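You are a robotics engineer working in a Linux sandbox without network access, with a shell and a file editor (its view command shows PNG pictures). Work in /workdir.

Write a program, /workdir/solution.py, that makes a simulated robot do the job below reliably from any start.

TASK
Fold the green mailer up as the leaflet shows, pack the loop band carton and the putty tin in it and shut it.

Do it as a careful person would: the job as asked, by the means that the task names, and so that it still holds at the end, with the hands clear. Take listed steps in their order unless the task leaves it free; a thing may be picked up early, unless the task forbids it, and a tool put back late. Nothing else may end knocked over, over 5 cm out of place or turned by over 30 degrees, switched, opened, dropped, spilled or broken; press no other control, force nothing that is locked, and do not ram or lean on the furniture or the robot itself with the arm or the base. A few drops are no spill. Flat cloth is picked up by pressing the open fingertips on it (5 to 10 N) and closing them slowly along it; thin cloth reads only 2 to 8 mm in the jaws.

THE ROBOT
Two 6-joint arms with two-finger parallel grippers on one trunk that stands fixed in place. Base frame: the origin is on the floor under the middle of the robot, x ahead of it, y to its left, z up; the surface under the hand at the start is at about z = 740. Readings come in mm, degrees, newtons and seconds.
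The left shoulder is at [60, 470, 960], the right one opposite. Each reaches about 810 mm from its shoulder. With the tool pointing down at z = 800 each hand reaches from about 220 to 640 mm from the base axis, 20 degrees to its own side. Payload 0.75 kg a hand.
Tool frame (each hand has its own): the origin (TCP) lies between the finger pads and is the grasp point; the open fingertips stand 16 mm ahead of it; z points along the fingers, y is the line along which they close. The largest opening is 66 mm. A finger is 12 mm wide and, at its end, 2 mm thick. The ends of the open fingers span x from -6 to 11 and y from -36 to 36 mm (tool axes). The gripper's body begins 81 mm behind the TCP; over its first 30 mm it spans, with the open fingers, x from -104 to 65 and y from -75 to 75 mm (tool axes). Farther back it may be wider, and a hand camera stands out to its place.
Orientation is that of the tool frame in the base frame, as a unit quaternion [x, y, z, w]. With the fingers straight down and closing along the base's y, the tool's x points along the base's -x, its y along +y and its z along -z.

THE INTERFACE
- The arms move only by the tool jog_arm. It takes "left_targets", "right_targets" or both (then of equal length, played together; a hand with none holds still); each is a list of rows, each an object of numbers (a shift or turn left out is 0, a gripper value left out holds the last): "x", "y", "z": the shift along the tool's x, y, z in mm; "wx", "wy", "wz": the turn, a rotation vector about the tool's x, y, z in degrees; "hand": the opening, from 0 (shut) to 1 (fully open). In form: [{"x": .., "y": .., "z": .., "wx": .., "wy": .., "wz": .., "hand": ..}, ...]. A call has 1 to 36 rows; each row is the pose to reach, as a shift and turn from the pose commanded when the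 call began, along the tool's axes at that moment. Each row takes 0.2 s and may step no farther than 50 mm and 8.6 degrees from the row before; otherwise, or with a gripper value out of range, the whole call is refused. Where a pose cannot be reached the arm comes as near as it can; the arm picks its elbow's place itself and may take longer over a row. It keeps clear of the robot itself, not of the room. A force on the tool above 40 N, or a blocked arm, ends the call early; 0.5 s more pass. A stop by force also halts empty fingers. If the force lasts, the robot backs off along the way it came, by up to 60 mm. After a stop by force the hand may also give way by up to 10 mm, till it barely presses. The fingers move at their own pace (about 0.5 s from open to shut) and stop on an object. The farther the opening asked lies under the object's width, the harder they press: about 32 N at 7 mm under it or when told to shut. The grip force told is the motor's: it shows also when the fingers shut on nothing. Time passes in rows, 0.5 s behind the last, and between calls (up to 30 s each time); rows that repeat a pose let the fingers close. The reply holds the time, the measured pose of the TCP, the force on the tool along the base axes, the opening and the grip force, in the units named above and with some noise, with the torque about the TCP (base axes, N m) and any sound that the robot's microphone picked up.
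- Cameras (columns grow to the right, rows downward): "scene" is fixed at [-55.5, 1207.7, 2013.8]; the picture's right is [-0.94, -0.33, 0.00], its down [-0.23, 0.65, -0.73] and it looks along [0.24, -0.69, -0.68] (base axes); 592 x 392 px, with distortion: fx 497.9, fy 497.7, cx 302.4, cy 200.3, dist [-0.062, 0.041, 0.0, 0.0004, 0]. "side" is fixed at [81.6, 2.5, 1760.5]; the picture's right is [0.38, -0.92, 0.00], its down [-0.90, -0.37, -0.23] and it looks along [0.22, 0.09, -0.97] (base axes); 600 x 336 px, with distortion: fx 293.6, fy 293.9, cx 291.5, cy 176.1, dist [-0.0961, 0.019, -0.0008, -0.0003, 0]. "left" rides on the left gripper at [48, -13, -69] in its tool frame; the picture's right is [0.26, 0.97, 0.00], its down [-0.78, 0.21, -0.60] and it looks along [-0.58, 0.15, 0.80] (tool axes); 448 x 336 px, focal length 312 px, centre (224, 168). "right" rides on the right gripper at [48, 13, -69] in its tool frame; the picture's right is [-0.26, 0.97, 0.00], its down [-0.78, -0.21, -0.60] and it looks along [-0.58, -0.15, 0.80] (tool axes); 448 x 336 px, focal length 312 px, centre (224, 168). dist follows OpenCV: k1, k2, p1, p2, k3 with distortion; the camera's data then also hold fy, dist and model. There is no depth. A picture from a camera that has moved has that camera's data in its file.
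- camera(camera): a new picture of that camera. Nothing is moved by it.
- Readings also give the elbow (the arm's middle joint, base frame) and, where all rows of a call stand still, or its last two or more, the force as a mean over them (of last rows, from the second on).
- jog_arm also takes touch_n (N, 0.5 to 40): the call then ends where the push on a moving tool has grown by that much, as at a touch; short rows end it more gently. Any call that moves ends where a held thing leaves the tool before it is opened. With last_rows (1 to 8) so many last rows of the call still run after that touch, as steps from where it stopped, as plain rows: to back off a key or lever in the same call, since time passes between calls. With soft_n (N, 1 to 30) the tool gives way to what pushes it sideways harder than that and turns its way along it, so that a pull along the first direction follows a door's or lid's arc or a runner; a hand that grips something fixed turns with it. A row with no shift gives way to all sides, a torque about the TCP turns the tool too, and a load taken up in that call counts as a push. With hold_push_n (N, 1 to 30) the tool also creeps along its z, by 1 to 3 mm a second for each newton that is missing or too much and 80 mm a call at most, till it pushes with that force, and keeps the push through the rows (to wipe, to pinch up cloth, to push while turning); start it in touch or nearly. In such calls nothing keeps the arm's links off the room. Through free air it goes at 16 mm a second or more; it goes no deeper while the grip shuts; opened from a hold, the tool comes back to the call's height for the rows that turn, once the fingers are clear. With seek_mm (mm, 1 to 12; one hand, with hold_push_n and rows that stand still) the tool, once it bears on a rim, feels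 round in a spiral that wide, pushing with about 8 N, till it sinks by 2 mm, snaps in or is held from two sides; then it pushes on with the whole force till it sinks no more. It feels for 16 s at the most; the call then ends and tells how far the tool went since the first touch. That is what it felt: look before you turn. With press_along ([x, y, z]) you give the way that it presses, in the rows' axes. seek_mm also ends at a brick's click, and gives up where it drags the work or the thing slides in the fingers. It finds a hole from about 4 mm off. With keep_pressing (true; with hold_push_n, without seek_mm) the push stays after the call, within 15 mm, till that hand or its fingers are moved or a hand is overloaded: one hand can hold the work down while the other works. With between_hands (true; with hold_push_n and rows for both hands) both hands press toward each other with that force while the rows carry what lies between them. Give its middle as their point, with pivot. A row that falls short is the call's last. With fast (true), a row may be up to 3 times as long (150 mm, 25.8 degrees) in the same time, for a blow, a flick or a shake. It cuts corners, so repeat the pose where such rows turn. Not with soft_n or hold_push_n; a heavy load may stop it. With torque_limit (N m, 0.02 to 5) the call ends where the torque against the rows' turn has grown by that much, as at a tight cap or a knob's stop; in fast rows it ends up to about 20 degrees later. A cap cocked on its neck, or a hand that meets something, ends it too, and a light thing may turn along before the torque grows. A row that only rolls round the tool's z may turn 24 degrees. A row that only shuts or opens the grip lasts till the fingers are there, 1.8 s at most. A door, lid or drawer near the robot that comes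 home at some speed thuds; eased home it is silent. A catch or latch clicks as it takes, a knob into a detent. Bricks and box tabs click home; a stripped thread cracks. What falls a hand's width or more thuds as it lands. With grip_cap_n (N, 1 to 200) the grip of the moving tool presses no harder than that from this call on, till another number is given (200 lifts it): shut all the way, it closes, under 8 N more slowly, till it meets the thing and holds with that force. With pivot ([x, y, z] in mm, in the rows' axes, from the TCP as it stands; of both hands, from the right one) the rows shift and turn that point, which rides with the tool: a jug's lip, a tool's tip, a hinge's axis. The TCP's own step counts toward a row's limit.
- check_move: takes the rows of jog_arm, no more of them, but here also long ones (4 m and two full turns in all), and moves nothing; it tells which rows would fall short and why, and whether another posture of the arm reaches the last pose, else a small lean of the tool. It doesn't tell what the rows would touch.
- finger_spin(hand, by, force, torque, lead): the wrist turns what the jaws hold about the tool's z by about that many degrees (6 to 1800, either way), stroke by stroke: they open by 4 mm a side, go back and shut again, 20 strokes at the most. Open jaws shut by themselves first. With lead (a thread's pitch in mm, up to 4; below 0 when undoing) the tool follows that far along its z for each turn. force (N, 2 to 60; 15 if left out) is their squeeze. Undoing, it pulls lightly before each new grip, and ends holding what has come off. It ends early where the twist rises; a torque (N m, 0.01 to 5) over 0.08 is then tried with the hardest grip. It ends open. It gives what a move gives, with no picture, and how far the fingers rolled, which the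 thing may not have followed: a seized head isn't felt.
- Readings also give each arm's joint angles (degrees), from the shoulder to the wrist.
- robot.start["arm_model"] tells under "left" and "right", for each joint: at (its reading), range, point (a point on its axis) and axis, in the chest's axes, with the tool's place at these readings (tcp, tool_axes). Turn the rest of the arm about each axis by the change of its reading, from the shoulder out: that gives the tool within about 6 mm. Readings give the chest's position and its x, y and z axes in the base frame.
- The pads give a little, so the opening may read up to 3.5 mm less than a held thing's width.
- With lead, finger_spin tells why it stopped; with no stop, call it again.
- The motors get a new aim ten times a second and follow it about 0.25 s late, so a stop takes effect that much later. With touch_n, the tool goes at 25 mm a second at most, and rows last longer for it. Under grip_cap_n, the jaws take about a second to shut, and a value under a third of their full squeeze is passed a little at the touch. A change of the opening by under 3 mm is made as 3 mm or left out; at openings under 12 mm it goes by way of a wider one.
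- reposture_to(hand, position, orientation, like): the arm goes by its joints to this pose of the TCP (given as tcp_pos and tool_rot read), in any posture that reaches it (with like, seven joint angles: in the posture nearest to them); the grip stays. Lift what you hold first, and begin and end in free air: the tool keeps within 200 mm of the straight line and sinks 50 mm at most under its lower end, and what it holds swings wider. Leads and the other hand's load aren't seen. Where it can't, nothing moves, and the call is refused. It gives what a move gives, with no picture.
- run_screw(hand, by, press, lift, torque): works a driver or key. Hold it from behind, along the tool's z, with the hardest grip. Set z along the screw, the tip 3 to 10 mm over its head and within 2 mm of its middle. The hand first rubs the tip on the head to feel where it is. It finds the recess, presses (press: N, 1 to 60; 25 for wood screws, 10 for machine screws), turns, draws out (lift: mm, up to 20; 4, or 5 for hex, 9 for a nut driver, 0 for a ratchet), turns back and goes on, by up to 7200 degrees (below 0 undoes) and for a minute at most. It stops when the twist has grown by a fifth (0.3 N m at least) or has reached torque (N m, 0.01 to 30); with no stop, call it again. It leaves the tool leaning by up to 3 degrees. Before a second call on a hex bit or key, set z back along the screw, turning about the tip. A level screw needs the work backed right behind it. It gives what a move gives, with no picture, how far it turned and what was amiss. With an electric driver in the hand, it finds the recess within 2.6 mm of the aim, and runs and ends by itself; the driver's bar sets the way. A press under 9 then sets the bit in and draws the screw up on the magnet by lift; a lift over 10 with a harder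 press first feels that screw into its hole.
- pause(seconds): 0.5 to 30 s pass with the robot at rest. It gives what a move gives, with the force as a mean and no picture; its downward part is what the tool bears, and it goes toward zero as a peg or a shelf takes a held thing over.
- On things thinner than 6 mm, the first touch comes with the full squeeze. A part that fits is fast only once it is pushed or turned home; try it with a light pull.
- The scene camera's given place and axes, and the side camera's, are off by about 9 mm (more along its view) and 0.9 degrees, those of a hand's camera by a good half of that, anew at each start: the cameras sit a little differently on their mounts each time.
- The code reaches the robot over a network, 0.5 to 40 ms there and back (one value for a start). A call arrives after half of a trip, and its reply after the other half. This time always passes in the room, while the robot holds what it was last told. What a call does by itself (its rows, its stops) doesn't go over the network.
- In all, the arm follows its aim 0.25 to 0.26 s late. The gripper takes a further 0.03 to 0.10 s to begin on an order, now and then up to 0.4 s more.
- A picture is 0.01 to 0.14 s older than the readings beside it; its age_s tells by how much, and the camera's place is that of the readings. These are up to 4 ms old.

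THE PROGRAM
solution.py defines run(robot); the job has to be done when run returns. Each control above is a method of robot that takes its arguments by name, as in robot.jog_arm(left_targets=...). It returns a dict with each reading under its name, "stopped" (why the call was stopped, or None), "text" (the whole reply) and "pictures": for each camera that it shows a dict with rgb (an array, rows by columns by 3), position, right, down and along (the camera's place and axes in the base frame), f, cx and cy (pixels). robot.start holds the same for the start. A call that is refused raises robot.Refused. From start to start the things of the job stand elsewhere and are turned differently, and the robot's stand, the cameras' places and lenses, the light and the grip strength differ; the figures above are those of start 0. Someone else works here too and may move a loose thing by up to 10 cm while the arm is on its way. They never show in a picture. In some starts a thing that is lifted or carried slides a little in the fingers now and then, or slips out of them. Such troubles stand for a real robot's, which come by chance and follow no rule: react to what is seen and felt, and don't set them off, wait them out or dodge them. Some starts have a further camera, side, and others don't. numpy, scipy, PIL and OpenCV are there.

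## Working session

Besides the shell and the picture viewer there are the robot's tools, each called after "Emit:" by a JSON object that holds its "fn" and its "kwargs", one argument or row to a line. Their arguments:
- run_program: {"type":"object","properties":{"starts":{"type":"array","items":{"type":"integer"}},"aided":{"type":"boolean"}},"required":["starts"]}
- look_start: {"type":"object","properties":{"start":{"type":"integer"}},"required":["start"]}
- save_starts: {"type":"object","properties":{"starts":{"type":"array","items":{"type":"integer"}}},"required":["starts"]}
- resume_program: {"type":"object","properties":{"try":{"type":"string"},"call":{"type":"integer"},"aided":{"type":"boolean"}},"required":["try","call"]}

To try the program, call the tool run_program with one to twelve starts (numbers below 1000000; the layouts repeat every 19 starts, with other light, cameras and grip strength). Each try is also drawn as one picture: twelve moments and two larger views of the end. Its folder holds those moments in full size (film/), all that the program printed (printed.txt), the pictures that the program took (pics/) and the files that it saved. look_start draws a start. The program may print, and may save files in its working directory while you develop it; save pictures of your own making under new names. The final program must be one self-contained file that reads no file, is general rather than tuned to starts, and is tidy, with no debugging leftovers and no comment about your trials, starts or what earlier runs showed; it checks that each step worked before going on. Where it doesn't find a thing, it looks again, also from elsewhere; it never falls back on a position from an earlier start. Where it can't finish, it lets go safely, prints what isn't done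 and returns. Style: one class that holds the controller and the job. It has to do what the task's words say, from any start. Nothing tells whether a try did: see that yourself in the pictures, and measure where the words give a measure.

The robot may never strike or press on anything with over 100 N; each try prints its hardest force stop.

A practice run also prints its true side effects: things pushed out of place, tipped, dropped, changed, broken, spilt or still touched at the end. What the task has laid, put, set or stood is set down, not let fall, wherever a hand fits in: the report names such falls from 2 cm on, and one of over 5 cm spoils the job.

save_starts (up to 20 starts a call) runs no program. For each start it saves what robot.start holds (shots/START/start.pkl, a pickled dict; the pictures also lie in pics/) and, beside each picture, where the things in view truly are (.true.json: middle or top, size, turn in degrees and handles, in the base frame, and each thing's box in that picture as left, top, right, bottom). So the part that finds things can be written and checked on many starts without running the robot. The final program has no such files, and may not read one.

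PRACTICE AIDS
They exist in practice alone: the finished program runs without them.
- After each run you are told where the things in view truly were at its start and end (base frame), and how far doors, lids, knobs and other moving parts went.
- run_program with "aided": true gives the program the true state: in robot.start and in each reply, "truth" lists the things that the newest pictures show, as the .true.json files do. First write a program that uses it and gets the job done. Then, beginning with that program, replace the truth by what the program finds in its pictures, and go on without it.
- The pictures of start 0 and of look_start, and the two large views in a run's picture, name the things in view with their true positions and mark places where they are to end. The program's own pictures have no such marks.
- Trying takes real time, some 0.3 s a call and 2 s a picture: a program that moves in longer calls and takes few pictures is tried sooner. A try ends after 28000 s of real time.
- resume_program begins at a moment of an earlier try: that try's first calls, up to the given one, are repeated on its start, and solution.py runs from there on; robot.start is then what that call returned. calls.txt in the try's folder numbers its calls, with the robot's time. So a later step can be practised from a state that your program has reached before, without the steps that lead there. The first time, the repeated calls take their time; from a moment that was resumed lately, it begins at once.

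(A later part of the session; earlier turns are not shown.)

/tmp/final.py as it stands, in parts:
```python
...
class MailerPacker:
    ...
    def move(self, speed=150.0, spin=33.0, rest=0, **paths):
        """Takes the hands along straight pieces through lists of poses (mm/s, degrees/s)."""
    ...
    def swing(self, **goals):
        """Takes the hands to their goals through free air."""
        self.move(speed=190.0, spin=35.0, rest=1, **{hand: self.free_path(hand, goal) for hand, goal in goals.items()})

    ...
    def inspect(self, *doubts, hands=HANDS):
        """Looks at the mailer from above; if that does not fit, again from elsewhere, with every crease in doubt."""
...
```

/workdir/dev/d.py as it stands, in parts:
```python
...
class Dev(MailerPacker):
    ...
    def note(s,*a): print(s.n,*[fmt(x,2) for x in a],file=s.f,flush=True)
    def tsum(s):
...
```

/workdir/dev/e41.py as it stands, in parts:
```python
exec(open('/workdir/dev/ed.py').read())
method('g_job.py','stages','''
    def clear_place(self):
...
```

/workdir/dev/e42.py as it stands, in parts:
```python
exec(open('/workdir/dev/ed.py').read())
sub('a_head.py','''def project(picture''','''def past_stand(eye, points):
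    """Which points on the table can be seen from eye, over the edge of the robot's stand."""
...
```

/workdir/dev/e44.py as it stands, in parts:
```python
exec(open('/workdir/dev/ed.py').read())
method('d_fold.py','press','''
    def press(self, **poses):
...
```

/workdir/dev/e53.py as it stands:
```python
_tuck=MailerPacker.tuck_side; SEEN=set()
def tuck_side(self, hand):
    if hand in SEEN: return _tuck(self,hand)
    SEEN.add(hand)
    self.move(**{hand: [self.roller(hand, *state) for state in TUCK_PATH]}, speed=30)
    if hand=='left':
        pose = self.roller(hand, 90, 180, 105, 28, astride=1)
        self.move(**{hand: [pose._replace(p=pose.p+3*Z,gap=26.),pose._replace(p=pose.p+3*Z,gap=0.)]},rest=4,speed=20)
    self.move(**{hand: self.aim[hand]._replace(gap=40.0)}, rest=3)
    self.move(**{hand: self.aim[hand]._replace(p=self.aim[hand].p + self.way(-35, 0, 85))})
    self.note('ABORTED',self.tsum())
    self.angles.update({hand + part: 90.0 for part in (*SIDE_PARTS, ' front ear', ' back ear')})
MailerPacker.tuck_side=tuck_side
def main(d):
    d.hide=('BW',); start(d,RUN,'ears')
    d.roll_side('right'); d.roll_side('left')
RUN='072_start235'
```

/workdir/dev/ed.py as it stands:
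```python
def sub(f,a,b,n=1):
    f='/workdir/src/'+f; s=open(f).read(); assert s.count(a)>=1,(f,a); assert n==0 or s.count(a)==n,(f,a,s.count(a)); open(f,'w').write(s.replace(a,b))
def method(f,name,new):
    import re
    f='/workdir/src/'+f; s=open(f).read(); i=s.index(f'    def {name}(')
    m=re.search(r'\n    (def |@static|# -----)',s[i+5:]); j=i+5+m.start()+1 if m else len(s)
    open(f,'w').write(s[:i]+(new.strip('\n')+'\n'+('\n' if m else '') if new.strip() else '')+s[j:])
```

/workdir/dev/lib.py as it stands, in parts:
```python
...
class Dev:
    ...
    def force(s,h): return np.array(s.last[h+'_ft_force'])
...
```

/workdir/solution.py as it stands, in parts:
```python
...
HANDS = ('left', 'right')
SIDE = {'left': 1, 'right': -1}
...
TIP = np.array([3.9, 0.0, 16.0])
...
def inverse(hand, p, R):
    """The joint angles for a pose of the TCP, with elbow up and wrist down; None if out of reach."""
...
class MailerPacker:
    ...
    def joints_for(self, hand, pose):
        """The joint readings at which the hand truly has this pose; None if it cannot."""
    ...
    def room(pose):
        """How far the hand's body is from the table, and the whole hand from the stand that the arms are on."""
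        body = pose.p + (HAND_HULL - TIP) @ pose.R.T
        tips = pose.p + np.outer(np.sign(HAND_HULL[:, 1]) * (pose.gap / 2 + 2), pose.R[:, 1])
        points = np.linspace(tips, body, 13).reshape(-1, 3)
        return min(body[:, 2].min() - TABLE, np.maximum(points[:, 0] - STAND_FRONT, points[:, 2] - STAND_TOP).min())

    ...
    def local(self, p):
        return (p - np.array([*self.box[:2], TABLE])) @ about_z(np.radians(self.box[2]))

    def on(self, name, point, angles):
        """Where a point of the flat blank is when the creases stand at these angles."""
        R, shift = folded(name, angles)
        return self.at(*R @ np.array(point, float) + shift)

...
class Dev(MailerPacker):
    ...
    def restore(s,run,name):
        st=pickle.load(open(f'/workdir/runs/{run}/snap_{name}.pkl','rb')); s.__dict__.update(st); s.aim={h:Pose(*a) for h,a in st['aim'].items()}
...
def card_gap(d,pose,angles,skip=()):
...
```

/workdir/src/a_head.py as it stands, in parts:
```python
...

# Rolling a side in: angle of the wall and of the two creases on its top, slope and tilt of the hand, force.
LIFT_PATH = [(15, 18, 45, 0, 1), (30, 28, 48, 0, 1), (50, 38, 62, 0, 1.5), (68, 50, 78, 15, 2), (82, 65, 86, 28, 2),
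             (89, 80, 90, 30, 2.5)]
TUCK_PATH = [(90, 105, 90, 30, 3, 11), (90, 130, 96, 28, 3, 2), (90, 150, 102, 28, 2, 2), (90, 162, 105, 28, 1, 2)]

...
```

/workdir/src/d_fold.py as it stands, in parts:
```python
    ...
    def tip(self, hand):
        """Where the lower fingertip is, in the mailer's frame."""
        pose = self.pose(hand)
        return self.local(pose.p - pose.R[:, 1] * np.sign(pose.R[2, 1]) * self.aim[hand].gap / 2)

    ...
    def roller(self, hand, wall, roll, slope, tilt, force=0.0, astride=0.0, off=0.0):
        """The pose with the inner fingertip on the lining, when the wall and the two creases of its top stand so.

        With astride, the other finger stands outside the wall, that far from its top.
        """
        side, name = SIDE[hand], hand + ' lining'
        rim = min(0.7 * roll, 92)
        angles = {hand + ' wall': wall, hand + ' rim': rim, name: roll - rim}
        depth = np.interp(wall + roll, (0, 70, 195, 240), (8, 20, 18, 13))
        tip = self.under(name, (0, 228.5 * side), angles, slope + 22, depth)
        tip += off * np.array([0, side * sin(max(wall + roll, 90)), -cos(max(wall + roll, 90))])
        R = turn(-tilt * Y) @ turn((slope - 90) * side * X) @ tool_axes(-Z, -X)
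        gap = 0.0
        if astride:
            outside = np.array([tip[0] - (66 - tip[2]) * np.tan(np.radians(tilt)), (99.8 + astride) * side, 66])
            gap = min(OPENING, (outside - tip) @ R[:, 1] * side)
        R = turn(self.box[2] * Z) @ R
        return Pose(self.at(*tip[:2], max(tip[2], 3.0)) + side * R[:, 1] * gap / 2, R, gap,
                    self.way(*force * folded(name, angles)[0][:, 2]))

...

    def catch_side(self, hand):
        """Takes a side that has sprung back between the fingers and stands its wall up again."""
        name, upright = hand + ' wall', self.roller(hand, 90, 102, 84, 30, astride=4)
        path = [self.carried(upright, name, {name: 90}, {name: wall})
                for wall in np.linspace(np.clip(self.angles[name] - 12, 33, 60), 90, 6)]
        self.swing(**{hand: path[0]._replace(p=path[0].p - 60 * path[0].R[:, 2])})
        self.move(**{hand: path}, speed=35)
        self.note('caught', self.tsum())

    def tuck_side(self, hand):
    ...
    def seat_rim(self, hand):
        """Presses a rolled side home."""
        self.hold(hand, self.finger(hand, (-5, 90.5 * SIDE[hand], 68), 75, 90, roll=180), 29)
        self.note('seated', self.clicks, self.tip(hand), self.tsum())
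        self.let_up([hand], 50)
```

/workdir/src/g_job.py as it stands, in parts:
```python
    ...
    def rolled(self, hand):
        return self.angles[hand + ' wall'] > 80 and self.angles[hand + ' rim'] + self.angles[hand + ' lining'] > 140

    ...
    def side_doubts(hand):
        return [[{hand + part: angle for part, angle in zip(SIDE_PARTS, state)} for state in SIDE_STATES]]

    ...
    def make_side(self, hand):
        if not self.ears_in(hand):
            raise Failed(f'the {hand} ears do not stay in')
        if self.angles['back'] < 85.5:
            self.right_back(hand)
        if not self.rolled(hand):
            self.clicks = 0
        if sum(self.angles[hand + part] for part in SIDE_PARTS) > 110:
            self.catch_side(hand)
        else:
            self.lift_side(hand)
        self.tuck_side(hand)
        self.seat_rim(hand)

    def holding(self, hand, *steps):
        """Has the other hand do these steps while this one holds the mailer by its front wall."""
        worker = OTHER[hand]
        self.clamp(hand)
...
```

```bash
cd /workdir; cat > /tmp/e.py <<'EOF'
exec(open('dev/ed.py').read())
sub('d_fold.py','''            outside = np.array([tip[0] - (66 - tip[2]) * np.tan(np.radians(tilt)), (99.8 + astride) * side, 66])
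''','''            outside = self.local(self.on(hand + ' wall', (0, 162.8 * side, -astride), angles))
            outside[0] = tip[0] - (outside[2] - tip[2]) * np.tan(np.radians(tilt))
''',1)
EOF
python3 /tmp/e.py; sh dev/go.sh; cat > /tmp/t.py <<'EOF'
import sys,pickle; sys.path.insert(0,'/workdir')
from solution import *
d=Dev.__new__(Dev); d.restore('072_start235','ears'); d.box=np.array([400.,0,0]); d.errors={h:np.zeros(18) for h in HANDS}
d.angles.update({'right front ear':85,'right back ear':87,'front':87,'back':87})
for hand in ['right']:
  for wall in (18,24,30,40,50,60,70,80,90):
    for ds in (-4,6):
      o=[]
      for tilt in (0,10,20,30):
        roll=102+1.0*(ds+4)
        p=d.roller(hand,wall,roll,wall+ds,tilt,astride=2); q=inverse(hand,p.p-p.R@TIP,p.R); ok=d.joints_for(hand,p) is not None
        a={**d.angles,hand+' wall':wall,hand+' rim':.7*roll,hand+' lining':.3*roll}; d.angles=a
        corner=d.on(hand+' wall',(0,162.8*SIDE[hand],0),a); over=(p.p-corner)@p.R[:,2]
        g=min(x for x in card_gap(d,p,a) if x[1]!='finger')
        o.append(f"t{tilt}:{'ok' if ok else 'NO'} q4={np.degrees(q[3]):.0f} q5={np.degrees(q[4]):.0f} q6={np.degrees(q[5]):.0f} room{d.room(p):.0f} cg{g[0]:.0f}")
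      print(wall,ds,f'gap{p.gap:.0f} ov{over:.0f}',' | '.join(o))
EOF
python3 /tmp/t.py
```

```text
18 -4 gap57 ov11 t0:ok q4=103 q5=71 q6=-71 room-9 cg-9 | t10:ok q4=106 q5=70 q6=-82 room-12 cg-12 | t20:ok q4=109 q5=70 q6=-93 room-12 cg-12 | t30:ok q4=112 q5=71 q6=-105 room-11 cg-11
18 6 gap56 ov11 t0:ok q4=99 q5=60 q6=-64 room8 cg8 | t10:ok q4=105 q5=59 q6=-78 room6 cg6 | t20:ok q4=111 q5=59 q6=-92 room4 cg4 | t30:ok q4=118 q5=60 q6=-105 room4 cg4
24 -4 gap56 ov12 t0:ok q4=101 q5=64 q6=-66 room7 cg7 | t10:ok q4=106 q5=63 q6=-79 room5 cg5 | t20:ok q4=111 q5=63 q6=-92 room4 cg4 | t30:ok q4=115 q5=64 q6=-104 room4 cg4
24 6 gap56 ov12 t0:ok q4=95 q5=53 q6=-58 room25 cg25 | t10:ok q4=103 q5=51 q6=-73 room23 cg23 | t20:ok q4=112 q5=51 q6=-89 room21 cg21 | t30:ok q4=122 q5=52 q6=-105 room20 cg20
30 -4 gap56 ov12 t0:ok q4=97 q5=57 q6=-61 room24 cg24 | t10:ok q4=104 q5=55 q6=-75 room21 cg21 | t20:ok q4=112 q5=55 q6=-89 room20 cg20 | t30:ok q4=119 q5=57 q6=-104 room19 cg19
30 6 gap55 ov12 t0:ok q4=89 q5=47 q6=-50 room42 cg42 | t10:ok q4=100 q5=44 q6=-67 room39 cg39 | t20:ok q4=112 q5=42 q6=-85 room37 cg37 | t30:ok q4=125 q5=44 q6=-104 room31 cg31
40 -4 gap55 ov12 t0:ok q4=88 q5=47 q6=-48 room51 cg51 | t10:ok q4=99 q5=43 q6=-64 room48 cg48 | t20:ok q4=112 q5=41 q6=-83 room46 cg46 | t30:ok q4=125 q5=43 q6=-102 room40 cg40
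40 6 gap54 ov12 t0:ok q4=74 q5=39 q6=-31 room69 cg39 | t10:ok q4=87 q5=32 q6=-50 room66 cg40 | t20:ok q4=108 q5=28 q6=-75 room61 cg44 | t30:ok q4=132 q5=29 q6=-103 room49 cg42
50 -4 gap53 ov12 t0:ok q4=73 q5=39 q6=-29 room77 cg31 | t10:ok q4=85 q5=31 q6=-46 room73 cg35 | t20:ok q4=106 q5=27 q6=-72 room68 cg39 | t30:ok q4=131 q5=27 q6=-101 room56 cg42
50 6 gap53 ov11 t0:ok q4=52 q5=36 q6=-7 room94 cg14 | t10:ok q4=61 q5=25 q6=-19 room89 cg22 | t20:ok q4=85 q5=15 q6=-47 room76 cg29 | t30:ok q4=141 q5=13 q6=-106 room64 cg39
60 -4 gap52 ov12 t0:ok q4=51 q5=36 q6=-4 room100 cg14 | t10:ok q4=58 q5=25 q6=-15 room95 cg21 | t20:ok q4=79 q5=14 q6=-40 room83 cg29 | t30:ok q4=139 q5=11 q6=-103 room70 cg39
60 6 gap52 ov11 t0:ok q4=30 q5=39 q6=17 room114 cg8 | t10:ok q4=27 q5=26 q6=18 room102 cg16 | t20:ok q4=18 q5=13 q6=24 room89 cg25 | t30:NO q4=-70 q5=4 q6=110 room76 cg37
70 -4 gap52 ov11 t0:ok q4=29 q5=40 q6=19 room118 cg7 | t10:ok q4=25 q5=27 q6=21 room107 cg16 | t20:ok q4=14 q5=15 q6=29 room94 cg25 | t30:ok q4=-55 q5=5 q6=96 room80 cg37
70 6 gap51 ov10 t0:ok q4=14 q5=48 q6=35 room124 cg4 | t10:ok q4=4 q5=36 q6=42 room112 cg7 | t20:ok q4=-13 q5=26 q6=57 room99 cg14 | t30:ok q4=-46 q5=20 q6=89 room84 cg36
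80 -4 gap51 ov10 t0:ok q4=13 q5=49 q6=36 room127 cg4 | t10:ok q4=4 q5=37 q6=43 room115 cg0 | t20:ok q4=-13 q5=27 q6=58 room101 cg9 | t30:ok q4=-43 q5=21 q6=88 room87 cg35
80 6 gap51 ov9 t0:ok q4=3 q5=59 q6=45 room131 cg0 | t10:ok q4=-7 q5=49 q6=54 room118 cg0 | t20:ok q4=-21 q5=40 q6=68 room104 cg9 | t30:ok q4=-41 q5=36 q6=87 room89 cg35
90 -4 gap51 ov9 t0:ok q4=3 q5=61 q6=46 room131 cg0 | t10:ok q4=-7 q5=50 q6=55 room119 cg0 | t20:ok q4=-21 q5=42 q6=68 room105 cg9 | t30:ok q4=-40 q5=37 q6=87 room90 cg34
90 6 gap52 ov8 t0:ok q4=-4 q5=73 q6=52 room126 cg1 | t10:ok q4=-13 q5=63 q6=60 room114 cg0 | t20:ok q4=-25 q5=56 q6=72 room100 cg8 | t30:ok q4=-39 q5=51 q6=86 room84 cg31
```

```bash
cd /workdir; cat > /tmp/e.py <<'EOF'
exec(open('dev/ed.py').read())
method('d_fold.py','catch_side','''    def catch_side(self, hand):
        """Takes a side that has sprung back between the fingers and stands its wall up again."""
        walls = np.linspace(np.clip(self.angles[hand + ' wall'] - 10, 24, 60), 90, 8)
        states = np.array([np.interp(walls, CATCH_PATH[:, 0], column) for column in CATCH_PATH.T]).T
        path = [self.roller(hand, *state, astride=2) for state in states]
        self.swing(**{hand: path[0]._replace(p=path[0].p - 60 * path[0].R[:, 2])})
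        self.move(**{hand: path}, speed=35, spin=20)
        self.note('caught', self.tsum())
''')
sub('a_head.py','''TUCK_PATH = [''','''CATCH_PATH = np.array([(24, 112, 30, 5), (55, 108, 58, 12), (70, 106, 72, 19), (90, 104, 90, 30)])
TUCK_PATH = [''',1)
sub('a_head.py','''# Rolling a side in: angle of the wall and of the two creases on its top, slope and tilt of the hand, force.''',
'''# Rolling a side in: angle of the wall and of the two creases on its top, slope and tilt of the hand, force,
# and how far the outer finger stays from the wall.''',1)
sub('g_job.py','''        self.tuck_side(hand)
        self.seat_rim(hand)
''','''        self.tuck_side(hand)
        if self.clicks < 2:
            self.inspect(*self.side_doubts(hand), hands=[hand])
        if self.rolled(hand):
            self.seat_rim(hand)
''',1)
EOF
python3 /tmp/e.py; sh dev/mk2.sh dev/h.py dev/e53.py
```

```text
(no output)
```

Emit:
{"fn": "resume_program", "kwargs": {
  "try": "072_start235",
  "call": 210,
  "aided": true
}}

```text
start 235: the program ran to its end; ended at 708 s after 139 calls; force stops 0; side effects: none; picture: runs/079_start235/film.png
truly, at the start (base frame, mm): green mailer middle [256.0, 30.0, 741.0], turned -66.0 degrees; loop band carton middle [318.0, 348.0, 749.0], turned 154.0 degrees; green mailer inside top [260.0, 31.0, 743.0], turned -66.0 degrees; putty tin middle [349.0, -255.0, 749.0], turned 149.0 degrees; green mailer right outer wall middle [310.0, -89.0, 741.0], turned to 0.0 degrees (shut 90.0, open 0.0); green mailer right wall top middle [324.0, -121.0, 741.0], turned to 0.0 degrees (shut 90.0, open 0.0); green mailer right front ear middle [223.0, -120.0, 741.0], turned to -0.0 degrees (shut 90.0, open 0.0); green mailer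 left lid wing middle [380.0, 207.0, 741.0], turned to 0.0 degrees (shut 90.0, open 0.0); green mailer right inner wall middle [338.0, -152.0, 741.0], turned to 0.0 degrees (shut 90.0, open 0.0); green mailer left back ear middle [289.0, 179.0, 741.0], turned to 0.0 degrees (shut 90.0, open 0.0); green mailer right back ear middle [390.0, -44.0, 741.0], turned to 0.0 degrees (shut 90.0, open 0.0); green mailer front wall middle [172.0, -8.0, 741.0], turned to 0.0 degrees (shut 90.0, open 0.0); green mailer lid middle [424.0, 106.0, 741.0], turned to -0.0 degrees (shut 90.0, open 0.0); green mailer back wall middle [341.0, 68.0, 741.0], turned to -0.0 degrees (shut 90.0, open 0.0); green mailer tuck flap middle [504.0, 142.0, 741.0], turned to -0.0 degrees (shut 90.0, open 0.0); green mailer left outer wall middle [203.0, 148.0, 741.0], turned to 0.0 degrees (shut 90.0, open 0.0)
truly, at the end (base frame, mm): green mailer middle [395.0, -3.0, 741.0], turned -90.0 degrees; loop band carton middle [284.0, 421.0, 749.0], turned -180.0 degrees; green mailer inside top [399.0, -3.0, 743.0], turned -90.0 degrees; putty tin middle [580.0, -267.0, 749.0], turned 119.0 degrees; green mailer left wall top middle [395.0, 92.0, 804.0], turned to 91.3 degrees (shut 90.0, open 0.0); green mailer right wall top middle [395.0, -99.0, 805.0], turned to 90.2 degrees (shut 90.0, open 0.0); green mailer left front ear middle [360.0, 92.0, 772.0], turned to 89.5 degrees (shut 90.0, open 0.0); green mailer right front ear middle [361.0, -99.0, 772.0], turned to 89.5 degrees (shut 90.0, open 0.0); green mailer left lid wing middle [459.0, 107.0, 865.0], turned to -3.5 degrees (shut 90.0, open 0.0); green mailer right lid wing middle [458.0, -114.0, 865.0], turned to 0.8 degrees (shut 90.0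, open 0.0); green mailer left outer wall middle [395.0, 95.0, 773.0], turned to 89.6 degrees (shut 90.0, open 0.0); green mailer left inner wall middle [395.0, 88.0, 773.0], turned to 88.1 degrees (shut 90.0, open 0.0); green mailer right outer wall middle [395.0, -102.0, 773.0], turned to 89.6 degrees (shut 90.0, open 0.0); green mailer right inner wall middle [395.0, -95.0, 773.0], turned to 89.1 degrees (shut 90.0, open 0.0); green mailer front wall middle [333.0, -3.0, 773.0], turned to 88.9 degrees (shut 90.0, open 0.0); green mailer tuck flap middle [459.0, -3.0, 952.0], turned to 0.1 degrees (shut 90.0, open 0.0)
truly, parts that move: green mailer right outer wall turns from 90 (shut) to 0 (open) degrees: 0 at the start, 0 to 90.4 on the way, 89.6 at the end; green mailer right wall top turns from 90 (shut) to 0 (open) degrees: 0 at the start, 0 to 97.9 on the way, 90.2 at the end; green mailer right front ear turns from 90 (shut) to 0 (open) degrees: -0 at the start, -33.7 to 141.1 on the way, 89.5 at the end; green mailer left lid wing turns from 90 (shut) to 0 (open) degrees: 0 at the start, -3.5 to 0 on the way, -3.5 at the end; green mailer right inner wall turns from 90 (shut) to 0 (open) degrees: 0 at the start, 0 to 111 on the way, 89.1 at the end; green mailer left back ear turns from 90 (shut) to 0 (open) degrees: 0 at the start, 0 to 90 on the way, 89.5 at the end; green mailer right back ear turns from 90 (shut) to 0 (open) degrees: 0 at the start, -32.3 to 147.3 on the way, 89.5 at the end; green mailer front wall turns from 90 (shut) to 0 (open) degrees: 0 at the start, 0 to 88.9 on the way, 88.9 at the end
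```

```bash
cd /workdir; r=$(ls -d runs/* | tail -1); sed -n '/ABORTED/,$p' $r/log.txt | grep -v detour | sed -E 's/@[0-9,-]+ //' | cut -c1-200
```

```text
254 ABORTED y-1 t0 FW:86.6 LBE:87.1 LFE:84.5 RBE:87.6 RFE:83.9 RIW:32.6 ROW:49.4 RWT:52.5
256 LOC 400,-5,-0 d 0.2,1.0,-0.1 sh 0.79 RFE=89(84) ROW=51(49) RWT=44(52) RIW=44(33)
261 LOC 400,-4,-0 d 0.9,1.6,0.1 sh 0.82 ROW=50(49) RWT=43(52) RIW=44(32)
261 AGAIN the right side is not rolled in
268 LOC 400,-6,-0 d 0.8,1.8,-0.1 sh 0.78 ROW=48(49) RWT=43(52) RIW=44(32)
270 caught y-1 t0 BW:86.6 FW:87.3 LBE:87 LFE:84.5 RBE:89.1 RFE:89.1 RIW:39.8 ROW:86.1 RWT:70.5
271 rolled y-1 t0 BW:86.8 FW:87.3 LBE:87 LFE:84.5 RBE:89.5 RFE:89.5 RIW:66.1 ROW:89.1 RWT:95.6
273 pinched y-1 t0 BW:86.7 FW:86.7 LBE:87 LFE:84.5 RBE:90 RFE:90 RIW:111 ROW:90.4 RWT:69
274 ears r -1,-101,15 e 1.5,3.8,5.9 F -11,-13,15 g14  heard: click, click y-1 t0 BW:86.8 FW:86.7 LBE:87 LFE:84.5 RBE:90 RFE:90 RIW:100.4 ROW:90.4 RWT:79.9
274 leaned 2 y-1 t0 BW:86.8 FW:86.7 LBE:87 LFE:84.5 RBE:90 RFE:90 RIW:100.4 ROW:90.4 RWT:79.9 F 22.68
280 seated 2 -3.99,-91.57,66.75 y-1 t0 BW:88 FW:86.9 LBE:87 LFE:84.4 RBE:89.5 RFE:89.5 RIW:89.1 ROW:89.5 RWT:90.2
286 LOC 401,-7,-1 d 0.4,2.4,-0.3 sh 0.86 ROW=89(90) RWT=88(91) RIW=92(89)
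294 LOC 403,-1,-0 d 1.0,1.5,0.1 sh 0.83 
303 chink 6.00 y-2 t1 BW:88.2 FW:88 LBE:86.9 LFE:84.4 RBE:89.5 RFE:89.5 RIW:88.7 ROW:89.5 RWT:90.6
306 pry 5.80 -0.83,-1.87,0.88 y-2 t0 FW:88 LBE:86.9 LFE:84.9 LIW:8.9 LLW:-3.4 LOW:48.2 LWT:9.7 RBE:89.5 RFE:89.5 RIW:88.7 ROW:89.5 RWT:90.6
307 pried y-2 t0 FW:88 LBE:86.9 LFE:84.7 LLW:-3.4 LOW:19.4 RBE:89.5 RFE:89.5 RIW:88.7 ROW:89.5 RWT:90.6
315 ABORTED y0 t1 FW:88.1 LBE:87.2 LFE:85.4 LIW:58.8 LLW:-3.4 LOW:50.4 LWT:48.8 RBE:89.5 RFE:89.5 RIW:88.9 ROW:89.5 RWT:90.4
317 LOC 404,-1,0 d 1.4,-0.5,-0.8 sh 0.83 LOW=50(50) LWT=53(49) LIW=53(59)
322 LOC 403,2,-0 d 0.2,2.5,-0.8 sh 0.86 LOW=52(50) LWT=54(49) LIW=52(59)
322 AGAIN the left side is not rolled in
329 LOC 403,-1,-0 d 0.7,-0.6,-0.8 sh 0.81 LOW=50(50) LWT=53(49) LIW=53(59)
331 caught y0 t1 BW:88.6 FW:88.2 LBE:89.2 LFE:89.2 LIW:63.1 LLW:-3.4 LOW:85.7 LWT:53 RFE:89.5 RIW:89 ROW:89.6 RWT:90.4
332 rolled y0 t1 BW:88.6 FW:87.9 LBE:89.4 LFE:89.4 LIW:91.9 LOW:88.7 LWT:71.1 RBE:89.5 RFE:89.5 RIW:89 ROW:89.5 RWT:90.4
334 pinched y0 t0 BW:88.6 FW:87.7 LBE:89.9 LFE:89.9 LIW:112 LOW:90.3 LWT:68 RBE:89.5 RFE:89.5 RIW:89 ROW:89.5 RWT:90.3
335 leaned 0 y1 t0 BW:88.6 FW:87.7 LBE:90 LFE:90 LIW:104.7 LOW:90.4 LWT:75.5 RBE:89.5 RFE:89.5 RIW:89 ROW:89.5 RWT:90.3 F 19.73
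336 leaned 0 y1 t0 BW:88.7 FW:87.7 LBE:90 LFE:90 LIW:102 LOW:90.4 LWT:78.3 RBE:89.5 RFE:89.5 RIW:89 ROW:89.5 RWT:90.3 F 22.67
337 ears l -3,105,14 e 0.7,-2.6,1.9 F -11,16,11 g26  heard: click, click y2 t0 BW:88.7 FW:87.7 LBE:90 LFE:90 LIW:100.9 LOW:90.4 LWT:79.4 RBE:89.5 RFE:89.5 RIW:89 ROW:89.5 RWT:90.3
337 leaned 2 y2 t0 BW:88.7 FW:87.7 LBE:90 LFE:90 LIW:100.9 LOW:90.4 LWT:79.4 RBE:89.5 RFE:89.5 RIW:89 ROW:89.5 RWT:90.3 F 22.95
343 seated 2 -4.45,89.57,66.48 y0 t0 FW:87.8 LBE:89.5 LFE:89.5 LIW:88.3 LLW:-3.4 LOW:89.6 LWT:92.1 RBE:89.5 RFE:89.5 RIW:89.1 ROW:89.6 RWT:90.3
349 LOC 402,-2,1 d 0.6,0.6,-0.2 sh 0.79 LOW=89(90) LWT=88(91) LIW=92(88)
```

```bash
cd /workdir; sed -i "s/- 10, 24, 60), 90, 8)/- 10, 24, 80), 90, 8)/" src/d_fold.py; sh dev/go.sh; timeout 500 python3 dev/fake.py 3 5 2>&1 | tail -5; sh dev/go.sh
```

```text
353 LOC 402,-4,-1 d  sh 0.86 FW=88(0) BW=86(0) L=88(0) TF=93(0) LFE=91(0) LBE=90(0) LOW=88(0) LWT=89(0) LIW=92(0) LLW=88(0) RFE=90(0) RBE=90(0) ROW=84(0) RWT=90(0) RIW=92
353 SNAP shut
354 SNAP end
```

Emit:
{"fn": "run_program", "kwargs": {
  "starts": [300,301,302,303,304,305,306,307,308,309,310,311],
  "aided": true
}}

```text
start 300: the program ran to its end; ended at 808 s after 362 calls; force stops 0; side effects: none; picture: runs/080_start300/film.png
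truly, at the start (base frame, mm): green mailer middle [256.0, 21.0, 741.0], turned -109.0 degrees; loop band carton middle [217.0, 364.0, 749.0], turned -98.0 degrees; green mailer inside top [260.0, 20.0, 743.0], turned -109.0 degrees; putty tin middle [345.0, -274.0, 749.0], turned -106.0 degrees; green mailer left back ear middle [382.0, 108.0, 741.0], turned to 0.0 degrees (shut 90.0, open 0.0); green mailer left inner wall middle [320.0, 210.0, 741.0], turned to 0.0 degrees (shut 90.0, open 0.0); green mailer left wall top middle [309.0, 177.0, 741.0], turned to 0.0 degrees (shut 90.0, open 0.0); green mailer left outer wall middle [298.0, 144.0, 741.0], turned to 0.0 degrees (shut 90.0, open 0.0); green mailer left lid wing middle [467.0, 66.0, 741.0], turned to 0.0 degrees (shut 90.0, open 0.0); green mailer left front ear middle [208.0, 167.0, 741.0], turned to -0.0 degrees (shut 90.0, open 0.0); green mailer back wall middle [344.0, -9.0, 741.0], turned to -0.0 degrees (shut 90.0, open 0.0); green mailer lid middle [431.0, -38.0, 741.0], turned to -0.0 degrees (shut 90.0, open 0.0); green mailer right back ear middle [303.0, -124.0, 741.0], turned to 0.0 degrees (shut 90.0, open 0.0); green mailer right outer wall middle [214.0, -102.0, 741.0], turned to 0.0 degrees (shut 90.0, open 0.0); green mailer right wall top middle [203.0, -135.0, 741.0], turned to 0.0 degrees (shut 90.0, open 0.0); thumb nut middle [400.0, 425.0, 747.0], turned -180.0 degrees
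truly, at the end (base frame, mm): green mailer middle [414.0, -4.0, 741.0], turned -92.0 degrees; loop band carton middle [423.0, 33.0, 752.0], turned -180.0 degrees; green mailer inside top [418.0, -4.0, 743.0], turned -92.0 degrees; putty tin middle [402.0, -39.0, 752.0], turned -111.0 degrees; thumb nut middle [400.0, 425.0, 747.0], turned -180.0 degrees; thumb nut middle [400.0, 485.0, 747.0], turned -180.0 degrees; thumb nut middle [460.0, 425.0, 747.0], turned -180.0 degrees; thumb nut middle [460.0, 485.0, 747.0], turned -180.0 degrees; cover rail middle [430.0, 554.0, 744.0], turned 0.0 degrees; cover rail middle [430.0, 610.0, 744.0], turned 0.0 degrees; green mailer right wall top middle [410.0, -99.0, 804.0], turned to 91.1 degrees (shut 90.0, open 0.0); green mailer left wall top middle [418.0, 91.0, 804.0], turned to 90.5 degrees (shut 90.0, open 0.0); green mailer right outer wall middle [409.0, -103.0, 773.0], turned to 89.6 degrees (shut 90.0, open 0.0); green mailer left front ear middle [384.0, 92.0, 772.0], turned to 89.5 degrees (shut 90.0, open 0.0); green mailer right inner wall middle [410.0, -96.0, 773.0], turned to 88.4 degrees (shut 90.0, open 0.0); green mailer right lid wing middle [411.0, -92.0, 779.0], turned to 88.9 degrees (shut 90.0, open 0.0)
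truly, parts that move: green mailer left back ear turns from 90 (shut) to 0 (open) degrees: 0 at the start, -60.2 to 143 on the way, 89.6 at the end; green mailer left inner wall turns from 90 (shut) to 0 (open) degrees: 0 at the start, 0 to 110.6 on the way, 88.9 at the end; green mailer left wall top turns from 90 (shut) to 0 (open) degrees: 0 at the start, 0 to 93.1 on the way, 90.5 at the end; green mailer left outer wall turns from 90 (shut) to 0 (open) degrees: 0 at the start, -0.1 to 90.4 on the way, 89.6 at the end; green mailer left lid wing turns from 90 (shut) to 0 (open) degrees: 0 at the start, -27.6 to 93.1 on the way, 89 at the end; green mailer left front ear turns from 90 (shut) to 0 (open) degrees: -0 at the start, -69.5 to 142.1 on the way, 89.5 at the end; green mailer back wall turns from 90 (shut) to 0 (open) degrees: -0 at the start, -0 to 156.6 on the way, 90.7 at the end; green mailer lid turns from 90 (shut) to 0 (open) degrees: -0 at the start, -1.9 to 91.5 on the way, 91.5 at the end

start 301: the program ran to its end; ended at 905 s after 405 calls; force stops 0; side effects: none; picture: runs/080_start301/film.png
truly, at the start (base frame, mm): green mailer middle [311.0, -11.0, 741.0], turned -88.0 degrees; loop band carton middle [234.0, 358.0, 749.0], turned -5.0 degrees; green mailer inside top [315.0, -11.0, 743.0], turned -88.0 degrees; putty tin middle [430.0, -255.0, 749.0], turned 87.0 degrees; green mailer left back ear middle [399.0, 114.0, 741.0], turned to 0.0 degrees (shut 90.0, open 0.0); green mailer left wall top middle [306.0, 154.0, 741.0], turned to 0.0 degrees (shut 90.0, open 0.0); green mailer left inner wall middle [305.0, 188.0, 741.0], turned to 0.0 degrees (shut 90.0, open 0.0); green mailer left outer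 wall middle [307.0, 119.0, 741.0], turned to 0.0 degrees (shut 90.0, open 0.0); green mailer left lid wing middle [493.0, 105.0, 741.0], turned to 0.0 degrees (shut 90.0, open 0.0); green mailer left front ear middle [216.0, 109.0, 741.0], turned to -0.0 degrees (shut 90.0, open 0.0); green mailer back wall middle [404.0, -8.0, 741.0], turned to -0.0 degrees (shut 90.0, open 0.0); green mailer right outer wall middle [314.0, -141.0, 741.0], turned to 0.0 degrees (shut 90.0, open 0.0); green mailer right wall top middle [315.0, -176.0, 741.0], turned to 0.0 degrees (shut 90.0, open 0.0); green mailer right back ear middle [406.0, -131.0, 741.0], turned to 0.0 degrees (shut 90.0, open 0.0); green mailer right inner wall middle [316.0, -210.0, 741.0], turned to 0.0 degrees (shut 90.0, open 0.0); green mailer right front ear middle [222.0, -136.0, 741.0], turned to -0.0 degrees (shut 90.0, open 0.0)
truly, at the end (base frame, mm): green mailer middle [400.0, -9.0, 741.0], turned -90.0 degrees; loop band carton middle [409.0, 26.0, 752.0], turned -180.0 degrees; green mailer inside top [404.0, -9.0, 743.0], turned -90.0 degrees; putty tin middle [388.0, -44.0, 752.0], turned 87.0 degrees; thumb nut middle [400.0, 425.0, 747.0], turned 180.0 degrees; thumb nut middle [400.0, 485.0, 747.0], turned 180.0 degrees; thumb nut middle [460.0, 425.0, 747.0], turned 180.0 degrees; thumb nut middle [460.0, 485.0, 747.0], turned 180.0 degrees; cover rail middle [430.0, 554.0, 744.0], turned 0.0 degrees; cover rail middle [430.0, 610.0, 744.0], turned 0.0 degrees; green mailer right wall top middle [400.0, -104.0, 805.0], turned to 90.4 degrees (shut 90.0, open 0.0); green mailer left wall top middle [400.0, 86.0, 805.0], turned to 90.0 degrees (shut 90.0, open 0.0); green mailer right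 front ear middle [365.0, -104.0, 772.0], turned to 89.5 degrees (shut 90.0, open 0.0); green mailer right outer wall middle [400.0, -107.0, 773.0], turned to 89.6 degrees (shut 90.0, open 0.0); green mailer right inner wall middle [400.0, -101.0, 773.0], turned to 89.5 degrees (shut 90.0, open 0.0); green mailer right lid wing middle [400.0, -97.0, 779.0], turned to 88.5 degrees (shut 90.0, open 0.0)
truly, parts that move: green mailer left back ear turns from 90 (shut) to 0 (open) degrees: 0 at the start, -63.6 to 144.1 on the way, 89.6 at the end; green mailer left wall top turns from 90 (shut) to 0 (open) degrees: 0 at the start, 0 to 95.6 on the way, 90 at the end; green mailer left inner wall turns from 90 (shut) to 0 (open) degrees: 0 at the start, 0 to 107.3 on the way, 89.4 at the end; green mailer left outer wall turns from 90 (shut) to 0 (open) degrees: 0 at the start, 0 to 90.4 on the way, 89.6 at the end; green mailer left lid wing turns from 90 (shut) to 0 (open) degrees: 0 at the start, -27.7 to 93.2 on the way, 89 at the end; green mailer left front ear turns from 90 (shut) to 0 (open) degrees: -0 at the start, -66.7 to 143 on the way, 89.5 at the end; green mailer back wall turns from 90 (shut) to 0 (open) degrees: -0 at the start, -0 to 157.7 on the way, 91 at the end; green mailer right outer wall turns from 90 (shut) to 0 (open) degrees: 0 at the start, -0.1 to 90.4 on the way, 89.6 at the end

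start 302: the program ran to its end; ended at 997 s after 462 calls; force stops 0; side effects: none; picture: runs/080_start302/film.png
truly, at the start (base frame, mm): green mailer middle [337.0, 22.0, 741.0], turned -129.0 degrees; loop band carton middle [335.0, 343.0, 749.0], turned -140.0 degrees; green mailer inside top [341.0, 20.0, 743.0], turned -129.0 degrees; putty tin middle [423.0, -277.0, 749.0], turned -29.0 degrees; green mailer left front ear middle [343.0, 175.0, 741.0], turned to -0.0 degrees (shut 90.0, open 0.0); green mailer left wall top middle [441.0, 151.0, 741.0], turned to 0.0 degrees (shut 90.0, open 0.0); green mailer left outer wall middle [419.0, 124.0, 741.0], turned to 0.0 degrees (shut 90.0, open 0.0); green mailer left inner wall middle [462.0, 177.0, 741.0], turned to 0.0 degrees (shut 90.0, open 0.0); green mailer right back ear middle [332.0, -131.0, 741.0], turned to 0.0 degrees (shut 90.0, open 0.0); green mailer front wall middle [265.0, 80.0, 741.0], turned to 0.0 degrees (shut 90.0, open 0.0); green mailer right outer wall middle [256.0, -79.0, 741.0], turned to 0.0 degrees (shut 90.0, open 0.0); green mailer back wall middle [410.0, -36.0, 741.0], turned to -0.0 degrees (shut 90.0, open 0.0); green mailer right wall top middle [234.0, -106.0, 741.0], turned to 0.0 degrees (shut 90.0, open 0.0); green mailer right lid wing middle [413.0, -180.0, 741.0], turned to 0.0 degrees (shut 90.0, open 0.0); green mailer left back ear middle [486.0, 60.0, 741.0], turned to 0.0 degrees (shut 90.0, open 0.0); green mailer right inner wall middle [213.0, -133.0, 741.0], turned to 0.0 degrees (shut 90.0, open 0.0)
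truly, at the end (base frame, mm): green mailer middle [402.0, -1.0, 741.0], turned -90.0 degrees; loop band carton middle [403.0, 35.0, 752.0], turned 1.0 degrees; green mailer inside top [406.0, -1.0, 743.0], turned -90.0 degrees; putty tin middle [391.0, -36.0, 752.0], turned 0.0 degrees; thumb nut middle [450.0, 475.0, 747.0], turned 180.0 degrees; thumb nut middle [450.0, 535.0, 747.0], turned 180.0 degrees; thumb nut middle [510.0, 475.0, 747.0], turned 180.0 degrees; thumb nut middle [510.0, 535.0, 747.0], turned 180.0 degrees; cover rail middle [480.0, 604.0, 744.0], turned 0.0 degrees; green mailer right wall top middle [402.0, -97.0, 804.0], turned to 90.9 degrees (shut 90.0, open 0.0); green mailer left wall top middle [402.0, 94.0, 805.0], turned to 90.2 degrees (shut 90.0, open 0.0); green mailer right front ear middle [368.0, -97.0, 772.0], turned to 89.5 degrees (shut 90.0, open 0.0); green mailer right outer wall middle [402.0, -100.0, 773.0], turned to 89.6 degrees (shut 90.0, open 0.0); green mailer left outer wall middle [402.0, 97.0, 773.0], turned to 89.6 degrees (shut 90.0, open 0.0); green mailer left front ear middle [368.0, 94.0, 772.0], turned to 89.5 degrees (shut 90.0, open 0.0); green mailer right inner wall middle [402.0, -93.0, 773.0], turned to 89.5 degrees (shut 90.0, open 0.0)
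truly, parts that move: green mailer left front ear turns from 90 (shut) to 0 (open) degrees: -0 at the start, -54.9 to 142.3 on the way, 89.5 at the end; green mailer left wall top turns from 90 (shut) to 0 (open) degrees: 0 at the start, 0 to 92 on the way, 90.2 at the end; green mailer left outer wall turns from 90 (shut) to 0 (open) degrees: 0 at the start, 0 to 90.4 on the way, 89.6 at the end; green mailer left inner wall turns from 90 (shut) to 0 (open) degrees: 0 at the start, 0 to 107.4 on the way, 89.2 at the end; green mailer right back ear turns from 90 (shut) to 0 (open) degrees: 0 at the start, -60.4 to 148.4 on the way, 89.6 at the end; green mailer front wall turns from 90 (shut) to 0 (open) degrees: 0 at the start, 0 to 153.8 on the way, 89.3 at the end; green mailer right outer wall turns from 90 (shut) to 0 (open) degrees: 0 at the start, -0.1 to 90.4 on the way, 89.6 at the end; green mailer back wall turns from 90 (shut) to 0 (open) degrees: -0 at the start, -0 to 156.7 on the way, 90.7 at the end

start 303: the program ran to its end; ended at 844 s after 388 calls; force stops 0; side effects: none; picture: runs/080_start303/film.png
truly, at the start (base frame, mm): green mailer middle [324.0, -86.0, 741.0], turned -78.0 degrees; loop band carton middle [348.0, 343.0, 749.0], turned 99.0 degrees; green mailer inside top [327.0, -85.0, 743.0], turned -78.0 degrees; putty tin middle [562.0, -261.0, 749.0], turned -169.0 degrees; green mailer right outer wall middle [350.0, -213.0, 741.0], turned to 0.0 degrees (shut 90.0, open 0.0); green mailer right wall top middle [358.0, -247.0, 741.0], turned to 0.0 degrees (shut 90.0, open 0.0); green mailer right inner wall middle [365.0, -280.0, 741.0], turned to 0.0 degrees (shut 90.0, open 0.0); green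 mailer right back ear middle [439.0, -186.0, 741.0], turned to 0.0 degrees (shut 90.0, open 0.0); green mailer right front ear middle [259.0, -224.0, 741.0], turned to -0.0 degrees (shut 90.0, open 0.0); green mailer left wall top middle [289.0, 76.0, 741.0], turned to 0.0 degrees (shut 90.0, open 0.0); green mailer left inner wall middle [282.0, 109.0, 741.0], turned to 0.0 degrees (shut 90.0, open 0.0); green mailer left outer wall middle [297.0, 42.0, 741.0], turned to 0.0 degrees (shut 90.0, open 0.0); green mailer left front ear middle [209.0, 15.0, 741.0], turned to -0.0 degrees (shut 90.0, open 0.0); green mailer left back ear middle [388.0, 53.0, 741.0], turned to 0.0 degrees (shut 90.0, open 0.0); green mailer back wall middle [415.0, -66.0, 741.0], turned to -0.0 degrees (shut 90.0, open 0.0); green mailer front wall middle [233.0, -105.0, 741.0], turned to 0.0 degrees (shut 90.0, open 0.0)
truly, at the end (base frame, mm): green mailer middle [409.0, -9.0, 741.0], turned -92.0 degrees; loop band carton middle [415.0, 25.0, 752.0], turned -2.0 degrees; green mailer inside top [413.0, -9.0, 743.0], turned -92.0 degrees; putty tin middle [399.0, -44.0, 752.0], turned -140.0 degrees; thumb nut middle [450.0, 375.0, 747.0], turned 180.0 degrees; thumb nut middle [450.0, 435.0, 747.0], turned 180.0 degrees; thumb nut middle [510.0, 375.0, 747.0], turned 180.0 degrees; thumb nut middle [510.0, 435.0, 747.0], turned 180.0 degrees; cover rail middle [480.0, 504.0, 744.0], turned 0.0 degrees; cover rail middle [480.0, 560.0, 744.0], turned 0.0 degrees; green mailer right wall top middle [405.0, -104.0, 804.0], turned to 91.7 degrees (shut 90.0, open 0.0); green mailer right outer wall middle [405.0, -107.0, 773.0], turned to 89.6 degrees (shut 90.0, open 0.0); green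 mailer right front ear middle [371.0, -103.0, 772.0], turned to 89.5 degrees (shut 90.0, open 0.0); green mailer left wall top middle [412.0, 86.0, 805.0], turned to 89.7 degrees (shut 90.0, open 0.0); green mailer right inner wall middle [406.0, -101.0, 773.0], turned to 88.3 degrees (shut 90.0, open 0.0); green mailer right lid wing middle [406.0, -97.0, 779.0], turned to 88.4 degrees (shut 90.0, open 0.0)
truly, parts that move: green mailer right outer wall turns from 90 (shut) to 0 (open) degrees: 0 at the start, 0 to 90.4 on the way, 89.6 at the end; green mailer right wall top turns from 90 (shut) to 0 (open) degrees: 0 at the start, 0 to 98.2 on the way, 91.7 at the end; green mailer right inner wall turns from 90 (shut) to 0 (open) degrees: 0 at the start, 0 to 109.7 on the way, 88.3 at the end; green mailer right back ear turns from 90 (shut) to 0 (open) degrees: 0 at the start, -58.5 to 140.7 on the way, 89.6 at the end; green mailer right front ear turns from 90 (shut) to 0 (open) degrees: -0 at the start, -69.4 to 142.5 on the way, 89.5 at the end; green mailer left wall top turns from 90 (shut) to 0 (open) degrees: 0 at the start, 0 to 92.2 on the way, 89.7 at the end; green mailer left inner wall turns from 90 (shut) to 0 (open) degrees: 0 at the start, 0 to 107.5 on the way, 89.7 at the end; green mailer left outer wall turns from 90 (shut) to 0 (open) degrees: 0 at the start, 0 to 90.4 on the way, 89.6 at the end

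start 304: the program ran to its end; ended at 968 s after 450 calls; force stops 1, the hardest at 44 N; side effects: none; picture: runs/080_start304/film.png
truly, at the start (base frame, mm): green mailer middle [348.0, 68.0, 741.0], turned -107.0 degrees; loop band carton middle [416.0, 370.0, 749.0], turned 153.0 degrees; green mailer inside top [352.0, 67.0, 743.0], turned -107.0 degrees; putty tin middle [296.0, -256.0, 749.0], turned 154.0 degrees; green mailer left outer wall middle [386.0, 193.0, 741.0], turned to 0.0 degrees (shut 90.0, open 0.0); green mailer left wall top middle [396.0, 226.0, 741.0], turned to 0.0 degrees (shut 90.0, open 0.0); green mailer left front ear middle [296.0, 212.0, 741.0], turned to -0.0 degrees (shut 90.0, open 0.0); green mailer left inner wall middle [406.0, 259.0, 741.0], turned to 0.0 degrees (shut 90.0, open 0.0); green mailer left back ear middle [471.0, 159.0, 741.0], turned to 0.0 degrees (shut 90.0, open 0.0); green mailer front wall middle [259.0, 95.0, 741.0], turned to 0.0 degrees (shut 90.0, open 0.0); green mailer right wall top middle [301.0, -90.0, 741.0], turned to 0.0 degrees (shut 90.0, open 0.0); green mailer right outer wall middle [311.0, -56.0, 741.0], turned to 0.0 degrees (shut 90.0, open 0.0); green mailer back wall middle [438.0, 41.0, 741.0], turned to -0.0 degrees (shut 90.0, open 0.0); green mailer right inner wall middle [291.0, -123.0, 741.0], turned to 0.0 degrees (shut 90.0, open 0.0); green mailer right front ear middle [225.0, -23.0, 741.0], turned to -0.0 degrees (shut 90.0, open 0.0); green mailer left lid wing middle [558.0, 120.0, 741.0], turned to 0.0 degrees (shut 90.0, open 0.0)
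truly, at the end (base frame, mm): green mailer middle [398.0, 0.0, 741.0], turned -91.0 degrees; loop band carton middle [400.0, 38.0, 752.0], turned -1.0 degrees; green mailer inside top [402.0, 0.0, 743.0], turned -91.0 degrees; putty tin middle [388.0, -33.0, 752.0], turned -177.0 degrees; thumb nut middle [450.0, 475.0, 747.0], turned 180.0 degrees; thumb nut middle [450.0, 535.0, 747.0], turned 180.0 degrees; thumb nut middle [510.0, 475.0, 747.0], turned 180.0 degrees; thumb nut middle [510.0, 535.0, 747.0], turned 180.0 degrees; cover rail middle [480.0, 604.0, 744.0], turned 0.0 degrees; green mailer right wall top middle [396.0, -95.0, 805.0], turned to 89.4 degrees (shut 90.0, open 0.0); green mailer left wall top middle [400.0, 96.0, 805.0], turned to 90.3 degrees (shut 90.0, open 0.0); green mailer right outer wall middle [396.0, -98.0, 773.0], turned to 89.6 degrees (shut 90.0, open 0.0); green mailer right front ear middle [362.0, -94.0, 772.0], turned to 89.5 degrees (shut 90.0, open 0.0); green mailer left front ear middle [366.0, 96.0, 772.0], turned to 89.5 degrees (shut 90.0, open 0.0); green mailer left outer wall middle [400.0, 99.0, 773.0], turned to 89.6 degrees (shut 90.0, open 0.0); green mailer right inner wall middle [396.0, -91.0, 774.0], turned to 89.9 degrees (shut 90.0, open 0.0)
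truly, parts that move: green mailer left outer wall turns from 90 (shut) to 0 (open) degrees: 0 at the start, 0 to 90.4 on the way, 89.6 at the end; green mailer left wall top turns from 90 (shut) to 0 (open) degrees: 0 at the start, 0 to 93.1 on the way, 90.3 at the end; green mailer left front ear turns from 90 (shut) to 0 (open) degrees: -0 at the start, -69.2 to 141.7 on the way, 89.5 at the end; green mailer left inner wall turns from 90 (shut) to 0 (open) degrees: 0 at the start, 0 to 109.8 on the way, 89 at the end; green mailer left back ear turns from 90 (shut) to 0 (open) degrees: 0 at the start, -61.7 to 141.8 on the way, 89.6 at the end; green mailer front wall turns from 90 (shut) to 0 (open) degrees: 0 at the start, 0 to 158.2 on the way, 89.3 at the end; green mailer right wall top turns from 90 (shut) to 0 (open) degrees: 0 at the start, 0 to 96.7 on the way, 89.4 at the end; green mailer right outer wall turns from 90 (shut) to 0 (open) degrees: 0 at the start, 0 to 90.4 on the way, 89.6 at the end

start 305: the program ran to its end; ended at 907 s after 409 calls; force stops 0; side effects: none; picture: runs/080_start305/film.png
truly, at the start (base frame, mm): green mailer middle [303.0, 65.0, 741.0], turned -102.0 degrees; loop band carton middle [302.0, 439.0, 749.0], turned 100.0 degrees; green mailer inside top [307.0, 64.0, 743.0], turned -102.0 degrees; putty tin middle [421.0, -266.0, 749.0], turned 132.0 degrees; thumb nut middle [400.0, 425.0, 747.0], turned -180.0 degrees; thumb nut middle [460.0, 425.0, 747.0], turned -180.0 degrees; green mailer left inner wall middle [344.0, 260.0, 741.0], turned to 0.0 degrees (shut 90.0, open 0.0); thumb nut middle [400.0, 485.0, 747.0], turned -180.0 degrees; green mailer right back ear middle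 [368.0, -74.0, 741.0], turned to 0.0 degrees (shut 90.0, open 0.0); thumb nut middle [460.0, 485.0, 747.0], turned -180.0 degrees; green mailer left wall top middle [337.0, 226.0, 741.0], turned to 0.0 degrees (shut 90.0, open 0.0); green mailer right outer wall middle [277.0, -63.0, 741.0], turned to 0.0 degrees (shut 90.0, open 0.0); green mailer right wall top middle [270.0, -97.0, 741.0], turned to 0.0 degrees (shut 90.0, open 0.0); green mailer right inner wall middle [263.0, -130.0, 741.0], turned to 0.0 degrees (shut 90.0, open 0.0); green mailer right lid wing middle [462.0, -81.0, 741.0], turned to 0.0 degrees (shut 90.0, open 0.0); green mailer back wall middle [394.0, 46.0, 741.0], turned to -0.0 degrees (shut 90.0, open 0.0)
truly, at the end (base frame, mm): green mailer middle [399.0, -4.0, 741.0], turned -89.0 degrees; loop band carton middle [400.0, 31.0, 752.0], turned 0.0 degrees; green mailer inside top [403.0, -4.0, 743.0], turned -89.0 degrees; putty tin middle [388.0, -38.0, 752.0], turned 163.0 degrees; thumb nut middle [400.0, 425.0, 747.0], turned -180.0 degrees; thumb nut middle [400.0, 485.0, 747.0], turned -180.0 degrees; thumb nut middle [460.0, 425.0, 747.0], turned -180.0 degrees; thumb nut middle [460.0, 485.0, 747.0], turned -180.0 degrees; cover rail middle [430.0, 554.0, 744.0], turned 0.0 degrees; cover rail middle [430.0, 610.0, 744.0], turned 0.0 degrees; green mailer right wall top middle [401.0, -100.0, 804.0], turned to 91.9 degrees (shut 90.0, open 0.0); green mailer left wall top middle [398.0, 91.0, 805.0], turned to 90.4 degrees (shut 90.0, open 0.0); green mailer right front ear middle [366.0, -100.0, 772.0], turned to 89.5 degrees (shut 90.0, open 0.0); green mailer right outer wall middle [401.0, -103.0, 773.0], turned to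 89.6 degrees (shut 90.0, open 0.0); green mailer right inner wall middle [401.0, -96.0, 773.0], turned to 87.9 degrees (shut 90.0, open 0.0); green mailer right lid wing middle [401.0, -92.0, 779.0], turned to 88.6 degrees (shut 90.0, open 0.0)
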